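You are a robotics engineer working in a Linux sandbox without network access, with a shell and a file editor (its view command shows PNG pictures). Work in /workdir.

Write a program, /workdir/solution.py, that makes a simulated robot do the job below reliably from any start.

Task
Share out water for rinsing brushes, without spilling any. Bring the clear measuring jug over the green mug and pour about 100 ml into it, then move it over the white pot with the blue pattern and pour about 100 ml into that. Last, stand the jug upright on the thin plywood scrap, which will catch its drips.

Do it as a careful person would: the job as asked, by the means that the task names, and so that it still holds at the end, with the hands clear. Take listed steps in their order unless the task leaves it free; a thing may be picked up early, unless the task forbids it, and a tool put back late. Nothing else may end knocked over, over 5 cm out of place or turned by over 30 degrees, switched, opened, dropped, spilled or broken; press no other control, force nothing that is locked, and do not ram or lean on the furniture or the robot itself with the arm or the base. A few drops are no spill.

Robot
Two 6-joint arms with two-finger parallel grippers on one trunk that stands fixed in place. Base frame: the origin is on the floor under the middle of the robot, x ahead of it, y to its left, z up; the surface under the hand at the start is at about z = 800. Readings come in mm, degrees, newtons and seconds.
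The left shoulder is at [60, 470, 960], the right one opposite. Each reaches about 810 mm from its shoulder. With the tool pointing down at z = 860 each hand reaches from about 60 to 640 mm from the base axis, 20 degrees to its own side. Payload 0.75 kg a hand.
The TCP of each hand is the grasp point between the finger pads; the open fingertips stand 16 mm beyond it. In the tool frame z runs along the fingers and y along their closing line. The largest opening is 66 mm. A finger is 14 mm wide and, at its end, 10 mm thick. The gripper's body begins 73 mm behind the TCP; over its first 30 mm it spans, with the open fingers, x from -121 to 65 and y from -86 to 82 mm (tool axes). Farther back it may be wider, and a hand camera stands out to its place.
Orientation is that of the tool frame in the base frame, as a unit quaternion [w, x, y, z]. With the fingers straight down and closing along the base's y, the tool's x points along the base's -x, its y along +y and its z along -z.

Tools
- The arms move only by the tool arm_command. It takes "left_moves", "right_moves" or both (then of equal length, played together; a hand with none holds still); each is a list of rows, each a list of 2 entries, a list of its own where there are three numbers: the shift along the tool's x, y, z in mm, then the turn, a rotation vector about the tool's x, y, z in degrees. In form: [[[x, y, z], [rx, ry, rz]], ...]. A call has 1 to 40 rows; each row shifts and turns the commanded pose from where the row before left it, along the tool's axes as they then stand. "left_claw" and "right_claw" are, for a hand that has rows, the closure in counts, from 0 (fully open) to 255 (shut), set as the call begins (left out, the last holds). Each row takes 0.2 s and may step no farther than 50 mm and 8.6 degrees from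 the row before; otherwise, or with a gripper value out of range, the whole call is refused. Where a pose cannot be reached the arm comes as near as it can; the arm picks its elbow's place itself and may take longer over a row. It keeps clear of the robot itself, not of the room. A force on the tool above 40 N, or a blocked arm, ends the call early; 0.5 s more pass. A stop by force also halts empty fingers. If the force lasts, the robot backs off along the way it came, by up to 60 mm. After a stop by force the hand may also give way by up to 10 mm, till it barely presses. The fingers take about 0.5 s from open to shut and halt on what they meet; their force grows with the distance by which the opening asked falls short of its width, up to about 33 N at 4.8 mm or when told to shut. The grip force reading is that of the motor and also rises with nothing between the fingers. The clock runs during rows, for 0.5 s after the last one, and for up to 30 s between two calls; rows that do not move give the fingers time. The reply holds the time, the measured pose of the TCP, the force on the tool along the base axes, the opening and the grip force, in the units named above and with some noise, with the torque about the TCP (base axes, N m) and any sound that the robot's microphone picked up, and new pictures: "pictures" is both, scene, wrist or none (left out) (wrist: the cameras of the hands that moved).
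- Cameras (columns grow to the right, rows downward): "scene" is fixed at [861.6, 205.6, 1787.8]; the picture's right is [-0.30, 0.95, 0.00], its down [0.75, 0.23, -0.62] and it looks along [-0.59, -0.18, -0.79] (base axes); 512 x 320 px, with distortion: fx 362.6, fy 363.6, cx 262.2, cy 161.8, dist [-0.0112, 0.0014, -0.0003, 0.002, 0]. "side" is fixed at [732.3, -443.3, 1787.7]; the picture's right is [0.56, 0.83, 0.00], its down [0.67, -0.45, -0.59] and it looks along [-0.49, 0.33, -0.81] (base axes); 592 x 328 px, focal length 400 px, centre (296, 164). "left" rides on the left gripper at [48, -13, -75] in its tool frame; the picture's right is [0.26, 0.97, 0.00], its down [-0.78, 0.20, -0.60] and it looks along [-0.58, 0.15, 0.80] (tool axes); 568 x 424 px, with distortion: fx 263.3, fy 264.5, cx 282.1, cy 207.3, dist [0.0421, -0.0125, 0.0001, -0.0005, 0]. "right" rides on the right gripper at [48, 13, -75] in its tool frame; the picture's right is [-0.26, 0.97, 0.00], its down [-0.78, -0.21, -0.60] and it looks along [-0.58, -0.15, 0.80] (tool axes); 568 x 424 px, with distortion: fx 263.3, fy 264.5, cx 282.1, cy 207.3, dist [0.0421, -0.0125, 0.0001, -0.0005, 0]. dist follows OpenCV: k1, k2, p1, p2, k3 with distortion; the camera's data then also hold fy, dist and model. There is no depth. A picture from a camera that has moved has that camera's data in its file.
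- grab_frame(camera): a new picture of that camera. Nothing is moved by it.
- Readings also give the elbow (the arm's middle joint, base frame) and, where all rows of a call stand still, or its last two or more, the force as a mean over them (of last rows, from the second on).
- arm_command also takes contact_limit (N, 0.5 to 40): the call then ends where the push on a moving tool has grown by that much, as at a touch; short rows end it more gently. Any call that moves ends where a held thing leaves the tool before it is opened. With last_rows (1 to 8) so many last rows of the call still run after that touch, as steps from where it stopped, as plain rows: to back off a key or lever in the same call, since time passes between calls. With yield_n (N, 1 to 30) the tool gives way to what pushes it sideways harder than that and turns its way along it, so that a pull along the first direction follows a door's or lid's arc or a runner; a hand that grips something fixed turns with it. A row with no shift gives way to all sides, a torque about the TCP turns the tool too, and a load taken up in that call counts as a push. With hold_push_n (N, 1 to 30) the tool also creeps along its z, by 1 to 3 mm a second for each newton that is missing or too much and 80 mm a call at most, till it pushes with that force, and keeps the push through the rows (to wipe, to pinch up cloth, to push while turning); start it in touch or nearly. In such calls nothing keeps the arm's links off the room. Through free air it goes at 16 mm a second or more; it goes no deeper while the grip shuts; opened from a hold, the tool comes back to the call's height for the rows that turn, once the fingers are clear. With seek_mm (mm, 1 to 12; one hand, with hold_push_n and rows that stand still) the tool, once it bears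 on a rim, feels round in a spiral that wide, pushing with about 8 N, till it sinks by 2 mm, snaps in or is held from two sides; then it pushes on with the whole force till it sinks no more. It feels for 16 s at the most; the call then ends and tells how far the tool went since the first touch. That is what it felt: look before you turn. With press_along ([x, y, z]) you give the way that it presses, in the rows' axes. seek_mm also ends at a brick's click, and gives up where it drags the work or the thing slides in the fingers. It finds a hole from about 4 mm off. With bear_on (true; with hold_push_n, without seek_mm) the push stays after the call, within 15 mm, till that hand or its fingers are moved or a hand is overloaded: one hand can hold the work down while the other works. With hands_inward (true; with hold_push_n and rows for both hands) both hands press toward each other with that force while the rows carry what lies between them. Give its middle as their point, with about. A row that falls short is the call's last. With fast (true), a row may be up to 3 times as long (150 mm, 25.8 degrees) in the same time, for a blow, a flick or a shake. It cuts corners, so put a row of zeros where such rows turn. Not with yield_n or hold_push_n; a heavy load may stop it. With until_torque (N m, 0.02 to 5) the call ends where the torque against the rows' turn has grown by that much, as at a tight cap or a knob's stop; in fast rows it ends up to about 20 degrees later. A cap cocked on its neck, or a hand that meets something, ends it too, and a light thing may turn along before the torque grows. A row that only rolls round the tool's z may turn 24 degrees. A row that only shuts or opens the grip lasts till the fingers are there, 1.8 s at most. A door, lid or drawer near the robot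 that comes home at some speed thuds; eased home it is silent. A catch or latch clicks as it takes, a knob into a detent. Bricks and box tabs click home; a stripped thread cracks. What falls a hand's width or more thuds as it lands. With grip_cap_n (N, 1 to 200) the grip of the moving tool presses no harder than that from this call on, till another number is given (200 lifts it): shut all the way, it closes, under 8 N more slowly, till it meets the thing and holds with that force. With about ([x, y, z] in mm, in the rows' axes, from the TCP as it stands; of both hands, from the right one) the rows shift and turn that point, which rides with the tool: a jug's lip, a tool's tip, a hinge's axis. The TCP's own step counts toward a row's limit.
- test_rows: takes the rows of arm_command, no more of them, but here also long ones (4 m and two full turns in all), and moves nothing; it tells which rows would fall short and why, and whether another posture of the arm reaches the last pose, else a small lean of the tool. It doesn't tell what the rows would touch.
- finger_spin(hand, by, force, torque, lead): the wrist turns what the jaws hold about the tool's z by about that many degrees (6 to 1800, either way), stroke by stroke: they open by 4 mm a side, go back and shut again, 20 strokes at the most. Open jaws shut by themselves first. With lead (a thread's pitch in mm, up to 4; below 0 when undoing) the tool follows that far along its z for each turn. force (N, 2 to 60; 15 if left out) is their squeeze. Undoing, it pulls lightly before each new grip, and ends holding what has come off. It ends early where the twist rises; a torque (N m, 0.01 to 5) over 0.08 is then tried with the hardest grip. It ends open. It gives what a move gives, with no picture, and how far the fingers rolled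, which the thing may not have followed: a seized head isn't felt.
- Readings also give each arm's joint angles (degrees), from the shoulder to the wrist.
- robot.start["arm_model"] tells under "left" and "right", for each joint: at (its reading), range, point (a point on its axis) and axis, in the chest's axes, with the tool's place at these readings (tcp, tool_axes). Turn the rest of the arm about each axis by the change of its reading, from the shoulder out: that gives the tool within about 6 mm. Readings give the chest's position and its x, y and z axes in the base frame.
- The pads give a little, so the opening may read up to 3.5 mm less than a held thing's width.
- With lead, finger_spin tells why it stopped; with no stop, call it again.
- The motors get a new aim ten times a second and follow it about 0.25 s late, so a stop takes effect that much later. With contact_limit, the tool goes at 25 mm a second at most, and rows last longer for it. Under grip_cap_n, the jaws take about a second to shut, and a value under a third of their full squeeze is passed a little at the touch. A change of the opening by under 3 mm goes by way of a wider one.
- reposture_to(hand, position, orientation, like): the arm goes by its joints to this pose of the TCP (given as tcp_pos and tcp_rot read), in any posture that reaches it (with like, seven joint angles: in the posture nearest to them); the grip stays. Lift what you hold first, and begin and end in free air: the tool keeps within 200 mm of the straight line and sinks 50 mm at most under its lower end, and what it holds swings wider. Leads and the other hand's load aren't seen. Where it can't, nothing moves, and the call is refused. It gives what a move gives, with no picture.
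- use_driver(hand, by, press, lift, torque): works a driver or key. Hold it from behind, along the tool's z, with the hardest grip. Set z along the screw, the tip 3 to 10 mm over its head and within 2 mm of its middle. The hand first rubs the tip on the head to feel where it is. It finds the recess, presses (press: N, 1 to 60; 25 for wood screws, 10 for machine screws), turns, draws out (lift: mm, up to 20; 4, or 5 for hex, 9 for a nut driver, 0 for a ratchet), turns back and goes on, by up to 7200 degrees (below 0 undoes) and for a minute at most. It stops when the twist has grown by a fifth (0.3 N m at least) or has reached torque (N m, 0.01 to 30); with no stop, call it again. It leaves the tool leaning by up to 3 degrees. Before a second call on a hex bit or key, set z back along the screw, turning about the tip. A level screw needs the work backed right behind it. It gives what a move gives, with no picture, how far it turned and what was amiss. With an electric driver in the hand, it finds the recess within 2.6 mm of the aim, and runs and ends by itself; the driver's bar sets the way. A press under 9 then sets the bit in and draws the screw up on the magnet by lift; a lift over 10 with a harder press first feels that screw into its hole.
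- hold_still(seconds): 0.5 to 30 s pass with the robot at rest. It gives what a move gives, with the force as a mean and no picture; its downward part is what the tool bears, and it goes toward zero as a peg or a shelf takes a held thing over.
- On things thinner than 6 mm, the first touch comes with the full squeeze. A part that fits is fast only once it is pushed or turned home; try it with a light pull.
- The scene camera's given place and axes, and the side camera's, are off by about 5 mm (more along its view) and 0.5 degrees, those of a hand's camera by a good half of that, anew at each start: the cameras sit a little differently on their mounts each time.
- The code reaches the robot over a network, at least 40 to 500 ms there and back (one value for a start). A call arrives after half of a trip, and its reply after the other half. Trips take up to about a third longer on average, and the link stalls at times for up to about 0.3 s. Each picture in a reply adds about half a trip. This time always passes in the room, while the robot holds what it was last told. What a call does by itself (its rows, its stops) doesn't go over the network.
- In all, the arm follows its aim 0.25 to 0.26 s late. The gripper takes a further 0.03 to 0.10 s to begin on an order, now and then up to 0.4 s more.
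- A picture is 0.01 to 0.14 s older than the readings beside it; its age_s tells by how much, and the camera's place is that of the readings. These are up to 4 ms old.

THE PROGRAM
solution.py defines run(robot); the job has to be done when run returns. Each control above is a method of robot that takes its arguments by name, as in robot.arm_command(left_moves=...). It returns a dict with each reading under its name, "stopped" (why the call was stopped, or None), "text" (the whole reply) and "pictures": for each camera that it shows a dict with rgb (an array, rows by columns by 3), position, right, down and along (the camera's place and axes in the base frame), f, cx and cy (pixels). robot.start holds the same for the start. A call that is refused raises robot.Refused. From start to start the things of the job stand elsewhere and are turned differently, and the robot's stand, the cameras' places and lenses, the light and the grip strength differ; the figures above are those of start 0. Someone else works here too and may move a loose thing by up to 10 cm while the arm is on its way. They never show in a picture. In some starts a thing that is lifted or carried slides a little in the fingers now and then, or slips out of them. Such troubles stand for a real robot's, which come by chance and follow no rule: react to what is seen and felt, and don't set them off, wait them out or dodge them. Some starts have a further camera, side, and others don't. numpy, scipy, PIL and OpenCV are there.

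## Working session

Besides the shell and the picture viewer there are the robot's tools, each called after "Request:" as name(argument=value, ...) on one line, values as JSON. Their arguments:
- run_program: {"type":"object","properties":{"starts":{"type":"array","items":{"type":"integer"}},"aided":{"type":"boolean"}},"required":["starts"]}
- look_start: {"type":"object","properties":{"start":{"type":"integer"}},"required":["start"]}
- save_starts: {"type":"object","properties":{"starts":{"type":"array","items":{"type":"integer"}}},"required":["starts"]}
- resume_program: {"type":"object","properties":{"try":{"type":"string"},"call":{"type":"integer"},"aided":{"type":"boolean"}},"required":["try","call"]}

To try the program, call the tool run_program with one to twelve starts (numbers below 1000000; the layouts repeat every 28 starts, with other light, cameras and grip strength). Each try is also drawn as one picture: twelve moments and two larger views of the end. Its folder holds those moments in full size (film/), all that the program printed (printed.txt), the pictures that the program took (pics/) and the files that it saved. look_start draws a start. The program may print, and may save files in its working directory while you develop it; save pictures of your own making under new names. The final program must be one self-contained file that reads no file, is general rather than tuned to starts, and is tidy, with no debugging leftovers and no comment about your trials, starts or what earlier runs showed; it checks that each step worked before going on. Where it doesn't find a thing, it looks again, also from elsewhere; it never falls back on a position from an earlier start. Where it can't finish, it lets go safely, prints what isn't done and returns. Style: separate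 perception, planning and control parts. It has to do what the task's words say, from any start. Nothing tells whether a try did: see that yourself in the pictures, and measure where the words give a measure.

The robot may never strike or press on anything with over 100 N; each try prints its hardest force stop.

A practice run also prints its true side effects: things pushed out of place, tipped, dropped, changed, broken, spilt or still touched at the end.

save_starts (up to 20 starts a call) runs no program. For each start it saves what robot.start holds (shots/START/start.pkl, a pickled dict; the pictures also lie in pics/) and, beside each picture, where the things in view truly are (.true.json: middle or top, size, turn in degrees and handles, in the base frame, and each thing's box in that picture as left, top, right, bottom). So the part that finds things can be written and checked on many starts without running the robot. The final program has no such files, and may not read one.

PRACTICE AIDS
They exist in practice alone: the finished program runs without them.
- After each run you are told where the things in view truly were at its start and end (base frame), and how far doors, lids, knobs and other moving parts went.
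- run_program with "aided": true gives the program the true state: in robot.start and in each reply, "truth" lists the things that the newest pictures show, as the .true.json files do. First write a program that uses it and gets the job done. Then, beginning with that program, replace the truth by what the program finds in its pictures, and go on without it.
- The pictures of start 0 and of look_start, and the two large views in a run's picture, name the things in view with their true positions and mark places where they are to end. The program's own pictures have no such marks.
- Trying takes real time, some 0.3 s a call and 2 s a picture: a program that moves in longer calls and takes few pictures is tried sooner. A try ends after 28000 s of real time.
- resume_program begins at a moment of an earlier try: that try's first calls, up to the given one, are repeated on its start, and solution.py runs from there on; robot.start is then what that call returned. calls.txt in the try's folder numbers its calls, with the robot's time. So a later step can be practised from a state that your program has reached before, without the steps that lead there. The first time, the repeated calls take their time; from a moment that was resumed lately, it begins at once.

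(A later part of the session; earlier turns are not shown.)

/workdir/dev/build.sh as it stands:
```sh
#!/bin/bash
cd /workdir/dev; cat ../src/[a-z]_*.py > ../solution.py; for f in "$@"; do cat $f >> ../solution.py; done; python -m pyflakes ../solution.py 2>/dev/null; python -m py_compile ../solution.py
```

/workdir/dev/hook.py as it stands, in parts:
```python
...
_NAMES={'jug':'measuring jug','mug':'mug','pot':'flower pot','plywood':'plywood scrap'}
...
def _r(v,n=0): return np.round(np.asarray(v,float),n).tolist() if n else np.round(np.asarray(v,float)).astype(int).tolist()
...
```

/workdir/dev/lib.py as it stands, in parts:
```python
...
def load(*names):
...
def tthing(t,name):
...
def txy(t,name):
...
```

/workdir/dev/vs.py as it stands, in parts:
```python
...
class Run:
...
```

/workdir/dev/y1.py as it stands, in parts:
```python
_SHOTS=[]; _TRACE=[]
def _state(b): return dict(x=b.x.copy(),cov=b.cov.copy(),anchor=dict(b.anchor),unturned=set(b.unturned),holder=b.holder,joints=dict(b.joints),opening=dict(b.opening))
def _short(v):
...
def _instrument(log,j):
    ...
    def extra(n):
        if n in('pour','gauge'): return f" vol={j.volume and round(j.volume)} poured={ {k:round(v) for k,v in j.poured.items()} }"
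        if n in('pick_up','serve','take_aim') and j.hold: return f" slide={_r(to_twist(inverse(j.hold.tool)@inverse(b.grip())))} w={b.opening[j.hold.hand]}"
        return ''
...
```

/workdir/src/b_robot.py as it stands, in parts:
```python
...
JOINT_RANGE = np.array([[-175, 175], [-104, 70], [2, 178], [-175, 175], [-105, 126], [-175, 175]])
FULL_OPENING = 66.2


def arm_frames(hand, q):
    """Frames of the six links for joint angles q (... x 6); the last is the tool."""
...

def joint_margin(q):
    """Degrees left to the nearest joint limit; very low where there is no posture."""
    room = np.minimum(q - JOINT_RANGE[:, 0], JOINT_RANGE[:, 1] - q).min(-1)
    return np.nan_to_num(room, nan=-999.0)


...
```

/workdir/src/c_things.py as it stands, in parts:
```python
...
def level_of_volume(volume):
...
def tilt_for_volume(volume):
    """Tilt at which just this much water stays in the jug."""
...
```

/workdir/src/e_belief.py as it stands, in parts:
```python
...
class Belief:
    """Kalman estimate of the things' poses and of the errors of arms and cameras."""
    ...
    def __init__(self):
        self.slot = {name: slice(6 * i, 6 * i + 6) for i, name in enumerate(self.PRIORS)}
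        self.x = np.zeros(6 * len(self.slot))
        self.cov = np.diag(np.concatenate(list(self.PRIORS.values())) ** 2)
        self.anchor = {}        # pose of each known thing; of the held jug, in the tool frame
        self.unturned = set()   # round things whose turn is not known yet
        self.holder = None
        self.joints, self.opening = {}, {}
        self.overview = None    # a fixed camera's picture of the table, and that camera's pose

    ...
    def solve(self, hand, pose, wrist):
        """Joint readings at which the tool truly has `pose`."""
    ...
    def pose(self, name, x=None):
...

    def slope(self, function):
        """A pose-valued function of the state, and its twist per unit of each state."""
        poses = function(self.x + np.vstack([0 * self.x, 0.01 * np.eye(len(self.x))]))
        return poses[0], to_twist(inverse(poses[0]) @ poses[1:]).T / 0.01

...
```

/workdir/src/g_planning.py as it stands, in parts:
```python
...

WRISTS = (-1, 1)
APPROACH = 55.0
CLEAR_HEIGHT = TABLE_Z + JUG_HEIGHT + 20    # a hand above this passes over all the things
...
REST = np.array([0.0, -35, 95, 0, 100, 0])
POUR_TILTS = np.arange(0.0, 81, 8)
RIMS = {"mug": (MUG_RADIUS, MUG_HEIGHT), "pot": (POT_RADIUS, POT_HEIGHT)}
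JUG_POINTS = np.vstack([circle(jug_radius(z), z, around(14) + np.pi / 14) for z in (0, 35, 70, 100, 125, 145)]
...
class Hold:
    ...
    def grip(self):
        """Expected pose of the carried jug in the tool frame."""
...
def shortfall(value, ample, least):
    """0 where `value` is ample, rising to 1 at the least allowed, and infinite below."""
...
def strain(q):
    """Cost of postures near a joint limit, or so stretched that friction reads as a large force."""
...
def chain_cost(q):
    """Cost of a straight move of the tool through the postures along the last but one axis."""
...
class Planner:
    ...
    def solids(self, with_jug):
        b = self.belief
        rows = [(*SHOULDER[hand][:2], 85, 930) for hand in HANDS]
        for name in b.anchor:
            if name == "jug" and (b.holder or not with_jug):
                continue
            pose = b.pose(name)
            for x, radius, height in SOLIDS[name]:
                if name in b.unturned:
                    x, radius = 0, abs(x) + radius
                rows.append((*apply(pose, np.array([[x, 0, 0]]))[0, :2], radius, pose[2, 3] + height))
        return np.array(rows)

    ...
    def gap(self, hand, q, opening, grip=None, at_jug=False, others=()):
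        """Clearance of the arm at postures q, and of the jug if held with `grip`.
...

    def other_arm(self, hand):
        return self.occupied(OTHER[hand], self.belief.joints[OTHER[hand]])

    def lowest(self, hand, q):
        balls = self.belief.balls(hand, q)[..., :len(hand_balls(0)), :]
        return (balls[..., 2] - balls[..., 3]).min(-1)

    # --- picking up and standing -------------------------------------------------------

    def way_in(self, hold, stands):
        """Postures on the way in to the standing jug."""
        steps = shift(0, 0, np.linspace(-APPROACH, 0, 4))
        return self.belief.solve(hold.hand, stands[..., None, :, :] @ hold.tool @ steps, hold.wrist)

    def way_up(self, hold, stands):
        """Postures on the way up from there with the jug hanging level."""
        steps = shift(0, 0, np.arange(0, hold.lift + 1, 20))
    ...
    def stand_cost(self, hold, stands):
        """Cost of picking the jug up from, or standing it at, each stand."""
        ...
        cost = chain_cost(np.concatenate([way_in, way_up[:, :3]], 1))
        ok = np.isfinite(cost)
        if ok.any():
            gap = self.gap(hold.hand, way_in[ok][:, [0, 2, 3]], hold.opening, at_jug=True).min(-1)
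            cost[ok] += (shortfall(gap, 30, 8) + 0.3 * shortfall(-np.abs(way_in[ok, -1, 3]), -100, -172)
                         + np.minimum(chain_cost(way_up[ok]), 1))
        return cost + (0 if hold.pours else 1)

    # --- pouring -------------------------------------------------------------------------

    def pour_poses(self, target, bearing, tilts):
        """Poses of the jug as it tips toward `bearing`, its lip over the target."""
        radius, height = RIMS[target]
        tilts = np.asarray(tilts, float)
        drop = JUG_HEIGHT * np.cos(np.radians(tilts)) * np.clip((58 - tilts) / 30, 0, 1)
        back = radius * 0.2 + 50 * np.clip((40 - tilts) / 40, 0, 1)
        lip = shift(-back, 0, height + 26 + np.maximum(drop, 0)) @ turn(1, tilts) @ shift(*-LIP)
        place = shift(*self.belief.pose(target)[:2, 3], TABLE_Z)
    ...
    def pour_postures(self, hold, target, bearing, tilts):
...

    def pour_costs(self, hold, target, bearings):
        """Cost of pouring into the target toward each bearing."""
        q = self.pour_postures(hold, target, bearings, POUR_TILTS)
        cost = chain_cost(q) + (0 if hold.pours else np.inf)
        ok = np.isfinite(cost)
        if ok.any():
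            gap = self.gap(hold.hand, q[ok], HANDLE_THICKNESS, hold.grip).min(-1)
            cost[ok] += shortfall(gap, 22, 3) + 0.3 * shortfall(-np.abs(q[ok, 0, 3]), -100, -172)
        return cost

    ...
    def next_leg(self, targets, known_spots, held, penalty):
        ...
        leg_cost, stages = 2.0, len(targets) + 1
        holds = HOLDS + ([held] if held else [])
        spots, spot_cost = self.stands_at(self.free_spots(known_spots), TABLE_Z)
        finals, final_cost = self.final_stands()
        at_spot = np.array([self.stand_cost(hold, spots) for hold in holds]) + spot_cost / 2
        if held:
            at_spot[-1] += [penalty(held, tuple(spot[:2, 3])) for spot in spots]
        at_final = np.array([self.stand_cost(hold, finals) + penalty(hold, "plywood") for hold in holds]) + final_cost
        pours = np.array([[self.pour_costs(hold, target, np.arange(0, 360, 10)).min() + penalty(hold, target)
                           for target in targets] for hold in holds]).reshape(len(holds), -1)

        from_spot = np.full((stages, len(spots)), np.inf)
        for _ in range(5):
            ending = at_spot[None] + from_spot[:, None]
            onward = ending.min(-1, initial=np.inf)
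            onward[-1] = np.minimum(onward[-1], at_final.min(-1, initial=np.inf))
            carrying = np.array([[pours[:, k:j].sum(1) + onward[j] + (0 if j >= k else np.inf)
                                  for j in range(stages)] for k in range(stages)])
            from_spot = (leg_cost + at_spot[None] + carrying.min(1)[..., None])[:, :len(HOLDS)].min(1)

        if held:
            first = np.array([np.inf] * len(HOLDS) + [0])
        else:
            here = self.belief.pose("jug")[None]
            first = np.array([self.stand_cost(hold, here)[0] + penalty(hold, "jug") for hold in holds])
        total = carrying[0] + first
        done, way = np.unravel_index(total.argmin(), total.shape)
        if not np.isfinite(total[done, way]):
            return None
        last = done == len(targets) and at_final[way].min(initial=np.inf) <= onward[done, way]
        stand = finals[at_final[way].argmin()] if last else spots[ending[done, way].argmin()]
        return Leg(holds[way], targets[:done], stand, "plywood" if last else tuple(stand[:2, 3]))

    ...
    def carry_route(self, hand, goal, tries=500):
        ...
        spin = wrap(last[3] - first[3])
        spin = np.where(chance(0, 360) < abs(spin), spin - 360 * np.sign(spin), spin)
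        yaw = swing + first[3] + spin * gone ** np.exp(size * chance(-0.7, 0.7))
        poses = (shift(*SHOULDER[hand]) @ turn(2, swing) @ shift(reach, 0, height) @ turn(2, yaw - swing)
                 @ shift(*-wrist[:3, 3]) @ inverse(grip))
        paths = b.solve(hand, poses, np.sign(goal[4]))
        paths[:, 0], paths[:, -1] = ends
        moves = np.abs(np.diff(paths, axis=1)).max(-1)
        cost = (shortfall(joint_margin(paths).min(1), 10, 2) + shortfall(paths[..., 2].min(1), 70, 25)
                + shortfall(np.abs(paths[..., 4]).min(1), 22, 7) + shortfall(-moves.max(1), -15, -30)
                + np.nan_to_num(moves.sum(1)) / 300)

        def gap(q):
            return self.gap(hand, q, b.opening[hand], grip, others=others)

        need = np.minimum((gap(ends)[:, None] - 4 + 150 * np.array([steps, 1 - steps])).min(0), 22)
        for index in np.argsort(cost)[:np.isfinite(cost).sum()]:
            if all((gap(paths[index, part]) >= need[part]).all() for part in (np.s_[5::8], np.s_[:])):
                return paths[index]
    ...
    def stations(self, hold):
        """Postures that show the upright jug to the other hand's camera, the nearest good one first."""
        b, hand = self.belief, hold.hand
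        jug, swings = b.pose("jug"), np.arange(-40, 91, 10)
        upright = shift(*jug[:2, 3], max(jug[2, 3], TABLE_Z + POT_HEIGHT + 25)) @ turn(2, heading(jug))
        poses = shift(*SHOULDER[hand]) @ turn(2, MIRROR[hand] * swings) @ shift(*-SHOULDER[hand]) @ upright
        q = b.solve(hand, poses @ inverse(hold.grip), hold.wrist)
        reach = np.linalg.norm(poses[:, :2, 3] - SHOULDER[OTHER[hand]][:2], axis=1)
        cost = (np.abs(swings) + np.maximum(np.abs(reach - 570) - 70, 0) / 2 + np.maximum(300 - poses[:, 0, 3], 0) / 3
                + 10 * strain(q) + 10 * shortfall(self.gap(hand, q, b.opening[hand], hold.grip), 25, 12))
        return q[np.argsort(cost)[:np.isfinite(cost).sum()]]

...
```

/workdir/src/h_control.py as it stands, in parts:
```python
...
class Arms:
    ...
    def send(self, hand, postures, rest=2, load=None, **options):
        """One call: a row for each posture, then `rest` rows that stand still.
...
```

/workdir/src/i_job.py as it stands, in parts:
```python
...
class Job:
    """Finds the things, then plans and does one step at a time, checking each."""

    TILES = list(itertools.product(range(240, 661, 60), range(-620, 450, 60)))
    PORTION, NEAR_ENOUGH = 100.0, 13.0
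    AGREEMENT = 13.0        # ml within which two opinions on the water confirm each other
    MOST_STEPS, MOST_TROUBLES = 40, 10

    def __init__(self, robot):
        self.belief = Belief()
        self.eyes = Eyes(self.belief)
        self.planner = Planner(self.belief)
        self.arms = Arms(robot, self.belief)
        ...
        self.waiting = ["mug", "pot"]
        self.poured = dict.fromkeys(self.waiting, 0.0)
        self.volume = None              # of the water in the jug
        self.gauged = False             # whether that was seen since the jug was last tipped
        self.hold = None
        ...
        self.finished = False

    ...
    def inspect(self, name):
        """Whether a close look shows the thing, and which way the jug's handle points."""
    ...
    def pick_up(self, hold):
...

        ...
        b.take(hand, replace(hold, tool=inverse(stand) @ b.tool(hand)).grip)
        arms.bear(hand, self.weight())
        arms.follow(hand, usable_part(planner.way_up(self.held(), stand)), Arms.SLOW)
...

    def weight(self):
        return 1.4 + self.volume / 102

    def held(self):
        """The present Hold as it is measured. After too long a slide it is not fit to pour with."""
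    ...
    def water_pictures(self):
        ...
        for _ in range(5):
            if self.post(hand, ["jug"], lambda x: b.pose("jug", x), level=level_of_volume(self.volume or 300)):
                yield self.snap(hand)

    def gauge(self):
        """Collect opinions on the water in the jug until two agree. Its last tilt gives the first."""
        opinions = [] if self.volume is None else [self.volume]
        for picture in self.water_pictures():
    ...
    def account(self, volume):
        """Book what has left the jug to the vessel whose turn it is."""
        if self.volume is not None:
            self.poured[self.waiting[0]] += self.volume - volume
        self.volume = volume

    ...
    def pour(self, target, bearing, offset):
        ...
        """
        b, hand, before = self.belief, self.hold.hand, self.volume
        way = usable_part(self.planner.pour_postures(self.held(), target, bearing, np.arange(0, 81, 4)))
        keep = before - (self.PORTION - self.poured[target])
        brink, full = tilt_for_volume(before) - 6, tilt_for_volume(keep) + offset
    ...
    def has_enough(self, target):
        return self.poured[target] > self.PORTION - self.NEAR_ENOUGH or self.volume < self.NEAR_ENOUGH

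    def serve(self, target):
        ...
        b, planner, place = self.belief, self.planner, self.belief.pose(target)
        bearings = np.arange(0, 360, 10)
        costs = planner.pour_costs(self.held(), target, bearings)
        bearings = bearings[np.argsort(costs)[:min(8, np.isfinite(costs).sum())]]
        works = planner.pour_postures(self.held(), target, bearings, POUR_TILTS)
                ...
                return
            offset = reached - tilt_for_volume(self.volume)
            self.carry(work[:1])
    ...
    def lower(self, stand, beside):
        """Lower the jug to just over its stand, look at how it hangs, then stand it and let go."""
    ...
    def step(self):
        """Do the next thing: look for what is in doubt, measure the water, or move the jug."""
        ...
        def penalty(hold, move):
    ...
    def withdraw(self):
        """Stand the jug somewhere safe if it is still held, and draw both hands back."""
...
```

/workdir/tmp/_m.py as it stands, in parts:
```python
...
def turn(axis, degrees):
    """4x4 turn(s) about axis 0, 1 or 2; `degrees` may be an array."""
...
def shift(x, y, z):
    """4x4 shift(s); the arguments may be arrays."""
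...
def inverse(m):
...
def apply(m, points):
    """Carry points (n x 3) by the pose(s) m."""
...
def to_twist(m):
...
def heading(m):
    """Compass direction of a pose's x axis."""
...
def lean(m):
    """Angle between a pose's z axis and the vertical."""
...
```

```bash
cd /workdir/dev; cat > r11.py <<'E'
from vs import *
for run in sys.argv[1:]:
    R=Run(run); print(run); T={}
    for n,k,r in R.C:
        for x in r.get('truth') or []: T.setdefault(x['name'],x)
    last=None
    for k,sh in enumerate(R.S):
        if sh['kind']!='obs' or not sh['state']['holder'] or sh['name'] in HANDS: continue
        if k+1<len(R.S) and R.S[k+1]['name']=='side': continue
        b=Belief()
        for kk,v in sh['after'].items(): setattr(b,kk,v)
        P=b.pose('jug')
        if lean(P)<30: continue
        t=tthing(R.C[sh['call']][2],'jug'); c=apply(P,np.array([[-14.3,0,72.5]]))[0]
        lip=apply(P,LIP[None])[0]
        tg=min(('mug','pot'),key=lambda n:np.linalg.norm(b.pose(n)[:2,3]-lip[:2])); tx=txy(list(T.values()),tg)
        F=inverse(shift(tx[0],tx[1],800+RIMS[tg][1])@turn(2,heading(P)))
        print('  ',sh['call'],tg,'lean %.1f'%lean(P),'roll %.1f'%np.degrees(np.arcsin(P[2,1])),'lip',apply(F,lip[None])[0],'err',t and F[:3,:3]@(c-t['centre']),'tgt err',(b.pose(tg)[:2,3]-tx[:2]))
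E
python r11.py 023_start64 023_start60 023_start61 023_start63 023_start65 023_start66 023_start71 023_start56; grep -n "spil" /workdir/runs/023_start64/* 2>/dev/null | head
```

```text
023_start64
   145 mug lean 46.4 roll -1.7 lip [-2.7 -6.6 59.7] err [-1.7 -0.7 -0.3] tgt err [-3.6 -2. ]
   149 mug lean 51.4 roll 0.0 lip [-9.5 -3.6 44. ] err [-1.2 -1.1 -1.3] tgt err [-3.6 -1.9]
   155 mug lean 63.1 roll -0.2 lip [-9.9 -3.7 27.3] err [-1.  -1.2 -1.1] tgt err [-3.6 -1.9]
   160 mug lean 64.2 roll -0.3 lip [-10.3  -4.5  27.1] err [-1.6 -2.1 -0.4] tgt err [-3.6 -1.9]
   222 pot lean 57.6 roll -0.1 lip [-16.2  -1.8  28.3] err [ 1.6 -3.2 -0.3] tgt err [-2.9 -0.6]
   228 pot lean 70.7 roll 0.1 lip [-13.3  -4.3  27.4] err [ 1.6 -3.9 -0.8] tgt err [-2.9 -0.6]
   233 pot lean 71.8 roll 0.4 lip [-15.1  -3.3  25.9] err [ 1.9 -3.2 -2.4] tgt err [-2.9 -0.7]
023_start60
   56 mug lean 51.8 roll 0.5 lip [-9.1  1.1 48.1] err [-1.3  3.   0.5] tgt err [-2.4  1.7]
   62 mug lean 62.9 roll 0.1 lip [-8.1  2.2 26.8] err [-1.   3.8  0.9] tgt err [-2.5  1.9]
   67 mug lean 64.2 roll 0.2 lip [-9.6  2.9 27.3] err [-1.4  3.6  0.8] tgt err [-2.4  1.8]
   85 pot lean 58.1 roll 0.3 lip [-21.5  -0.7  27.3] err [-2.5  3.2 -0.4] tgt err [-2.7  2.6]
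   91 pot lean 71.4 roll -0.2 lip [-19.8  -0.9  26. ] err [-3.1  2.8 -1. ] tgt err [-2.6  2.6]
   96 pot lean 72.1 roll 0.3 lip [-19.    2.3  27.4] err [-3.   2.7 -1.5] tgt err [-2.6  2.6]
023_start61
   96 mug lean 52.3 roll -0.5 lip [-4.2  6.7 44.8] err [ 3.8  6.2 -0.9] tgt err [-7.4  1.5]
   102 mug lean 64.2 roll -0.1 lip [-3.1  5.5 29.4] err [ 3.9  5.5 -0.1] tgt err [-7.4  1.5]
   107 mug lean 65.0 roll 0.2 lip [-2.9  7.1 28. ] err [3.6 6.1 0. ] tgt err [-7.4  1.6]
   173 pot lean 59.4 roll -0.8 lip [-12.4   5.7  27.8] err [ 4.   6.5 -0.4] tgt err [-7.3  1.6]
   179 pot lean 71.6 roll -0.7 lip [-12.2   5.4  26.1] err [ 3.6  7.  -2.6] tgt err [-7.3  1.6]
   184 pot lean 72.5 roll -0.3 lip [-10.4   6.1  26. ] err [ 4.5  6.8 -2.2] tgt err [-7.3  1.6]
023_start63
   54 mug lean 51.5 roll 0.9 lip [-1.9 -3.6 49. ] err [ 6.7 -1.3 -0.1] tgt err [ 6.  -1.3]
   58 mug lean 52.1 roll 0.2 lip [-2.5 -3.8 43.6] err [ 5.3 -2.6 -1.4] tgt err [ 6.  -1.5]
   64 mug lean 63.6 roll 0.2 lip [-2.1 -1.  28.2] err [ 6.2 -2.  -0.4] tgt err [ 6.  -1.6]
   69 mug lean 64.1 roll 0.1 lip [-1.1 -1.  28.1] err [ 5.6 -1.8  0.5] tgt err [ 6.  -1.6]
   85 pot lean 58.2 roll 0.0 lip [-12.5   5.2  26.4] err [ 3.8  3.6 -2.1] tgt err [5.  2.1]
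   91 pot lean 70.6 roll -0.4 lip [-12.9   3.4  25.3] err [ 3.6  3.9 -2.1] tgt err [5.1 2.1]
   96 pot lean 71.4 roll -0.2 lip [-11.4   4.4  26.8] err [ 3.6  4.  -2.2] tgt err [5.1 2.1]
023_start65
   58 mug lean 51.0 roll 0.9 lip [-6.6 -1.3 39.6] err [ 1.7 -3.7 -0.6] tgt err [ 3.6 -1.4]
   64 mug lean 63.5 roll 0.8 lip [-8.3 -1.8 20.7] err [ 0.9 -3.9 -1. ] tgt err [ 3.6 -1.2]
   69 mug lean 64.7 roll 0.2 lip [-7.6 -0.9 23.5] err [ 2.6 -3.4 -2.1] tgt err [ 3.6 -1.1]
   134 pot lean 58.9 roll -0.4 lip [-16.1   2.9  25.8] err [ 2.6  3.1 -2.3] tgt err [ 3.9 -2. ]
   140 pot lean 71.9 roll 0.2 lip [-13.4   3.7  27.9] err [ 3.1  4.1 -0.2] tgt err [ 4. -2.]
   145 pot lean 72.5 roll 0.5 lip [-12.8   4.3  29.6] err [ 3.3  4.9 -0.6] tgt err [ 4.  -1.9]
023_start66
   100 mug lean 53.3 roll -1.0 lip [-7.8 -2.6 44.3] err [-0.3 -2.2 -1.5] tgt err [1.9 0.3]
   106 mug lean 64.5 roll -0.3 lip [-5.9 -1.4 28.6] err [-0.5 -2.5 -1.4] tgt err [1.9 0.3]
   111 mug lean 65.3 roll -0.1 lip [-6.  -1.1 30.3] err [-0.  -2.2 -1.3] tgt err [1.9 0.3]
   134 pot lean 59.1 roll -0.2 lip [-18.8  -2.7  25.4] err [-0.8 -1.8 -1.4] tgt err [ 2.3 -0.2]
   140 pot lean 72.7 roll 0.2 lip [-17.7  -1.3  27.7] err [-1.  -2.  -1.2] tgt err [ 2.3 -0.2]
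   145 pot lean 73.8 roll -0.5 lip [-17.   -2.7  28.7] err [-1.3 -1.8 -1.4] tgt err [ 2.3 -0.3]
023_start71
   55 mug lean 52.4 roll 0.8 lip [-9.5 -7.4 42.9] err [-0.1 -0.6  0.6] tgt err [-0.1 -1. ]
   59 mug lean 51.9 roll 0.0 lip [-8.  -2.6 43.8] err [-0.8 -0.7 -0.5] tgt err [-0.1 -1.2]
   65 mug lean 63.3 roll 0.1 lip [-6.4 -0.3 27.8] err [-0.5 -0.6 -0.3] tgt err [-0.1 -1.2]
   70 mug lean 64.0 roll 0.1 lip [-7.1 -0.1 27.2] err [-0.7 -0.5 -0.6] tgt err [-0.1 -1.2]
   88 pot lean 58.3 roll -0.3 lip [-17.7  -3.4  25.6] err [ 0.5 -2.3 -2.7] tgt err [-1.4 -1.1]
   94 pot lean 70.8 roll -0.4 lip [-15.9  -2.5  27.5] err [-0.4 -1.9 -2.5] tgt err [-1.3 -1.1]
   99 pot lean 71.8 roll -0.2 lip [-14.8  -2.5  28.1] err [ 0.4 -1.9 -2.1] tgt err [-1.3 -1.1]
023_start56
   94 mug lean 52.2 roll -0.2 lip [-5.7  2.2 44.2] err [ 1.3  2.1 -0.5] tgt err [0.7 2.9]
   100 mug lean 63.0 roll -0.4 lip [-5.2  3.3 26.8] err [ 2.   2.8 -0.8] tgt err [0.7 2.9]
   105 mug lean 64.5 roll 0.1 lip [-4.9  2.4 27.5] err [ 1.3  1.9 -0.4] tgt err [0.7 2.8]
   122 pot lean 58.7 roll 0.3 lip [-19.4  -2.   26.3] err [-1.7 -1.5 -1.2] tgt err [-0.4  1.7]
   128 pot lean 71.7 roll -0.2 lip [-17.4  -2.7  27.8] err [-1.6 -1.2  0.4] tgt err [-0.3  1.7]
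   133 pot lean 72.9 roll 0.0 lip [-18.2  -2.8  26.2] err [-2.5 -1.1 -0.3] tgt err [-0.2  1.7]
```

```bash
cd /workdir/dev; python - <<'E'
import pickle,glob,numpy as np,cv2
C=pickle.load(open('/workdir/runs/023_start64/calls.pkl','rb'))
def get(cam,cs): return np.mean([C[c][2]['pictures'][cam]['rgb'][...,::-1].astype(float) for c in cs],0)
out=[]
for cam,a,b in (('scene',[7,36],[254,258]),('side',[8,37],[255,259])):
    A,B=get(cam,a),get(cam,b); d=128+6*cv2.GaussianBlur(B-A,(0,0),.8)
    im=np.hstack([np.clip(B*1.6,0,255),np.clip(d,0,255)]).astype(np.uint8); out.append(cv2.resize(im,(1800,round(1800*im.shape[0]/im.shape[1])),interpolation=cv2.INTER_CUBIC))
cv2.imwrite('/workdir/tmp/a.png',np.vstack(out))
E
```

```text
(no output)
```

View /workdir/tmp/a.png

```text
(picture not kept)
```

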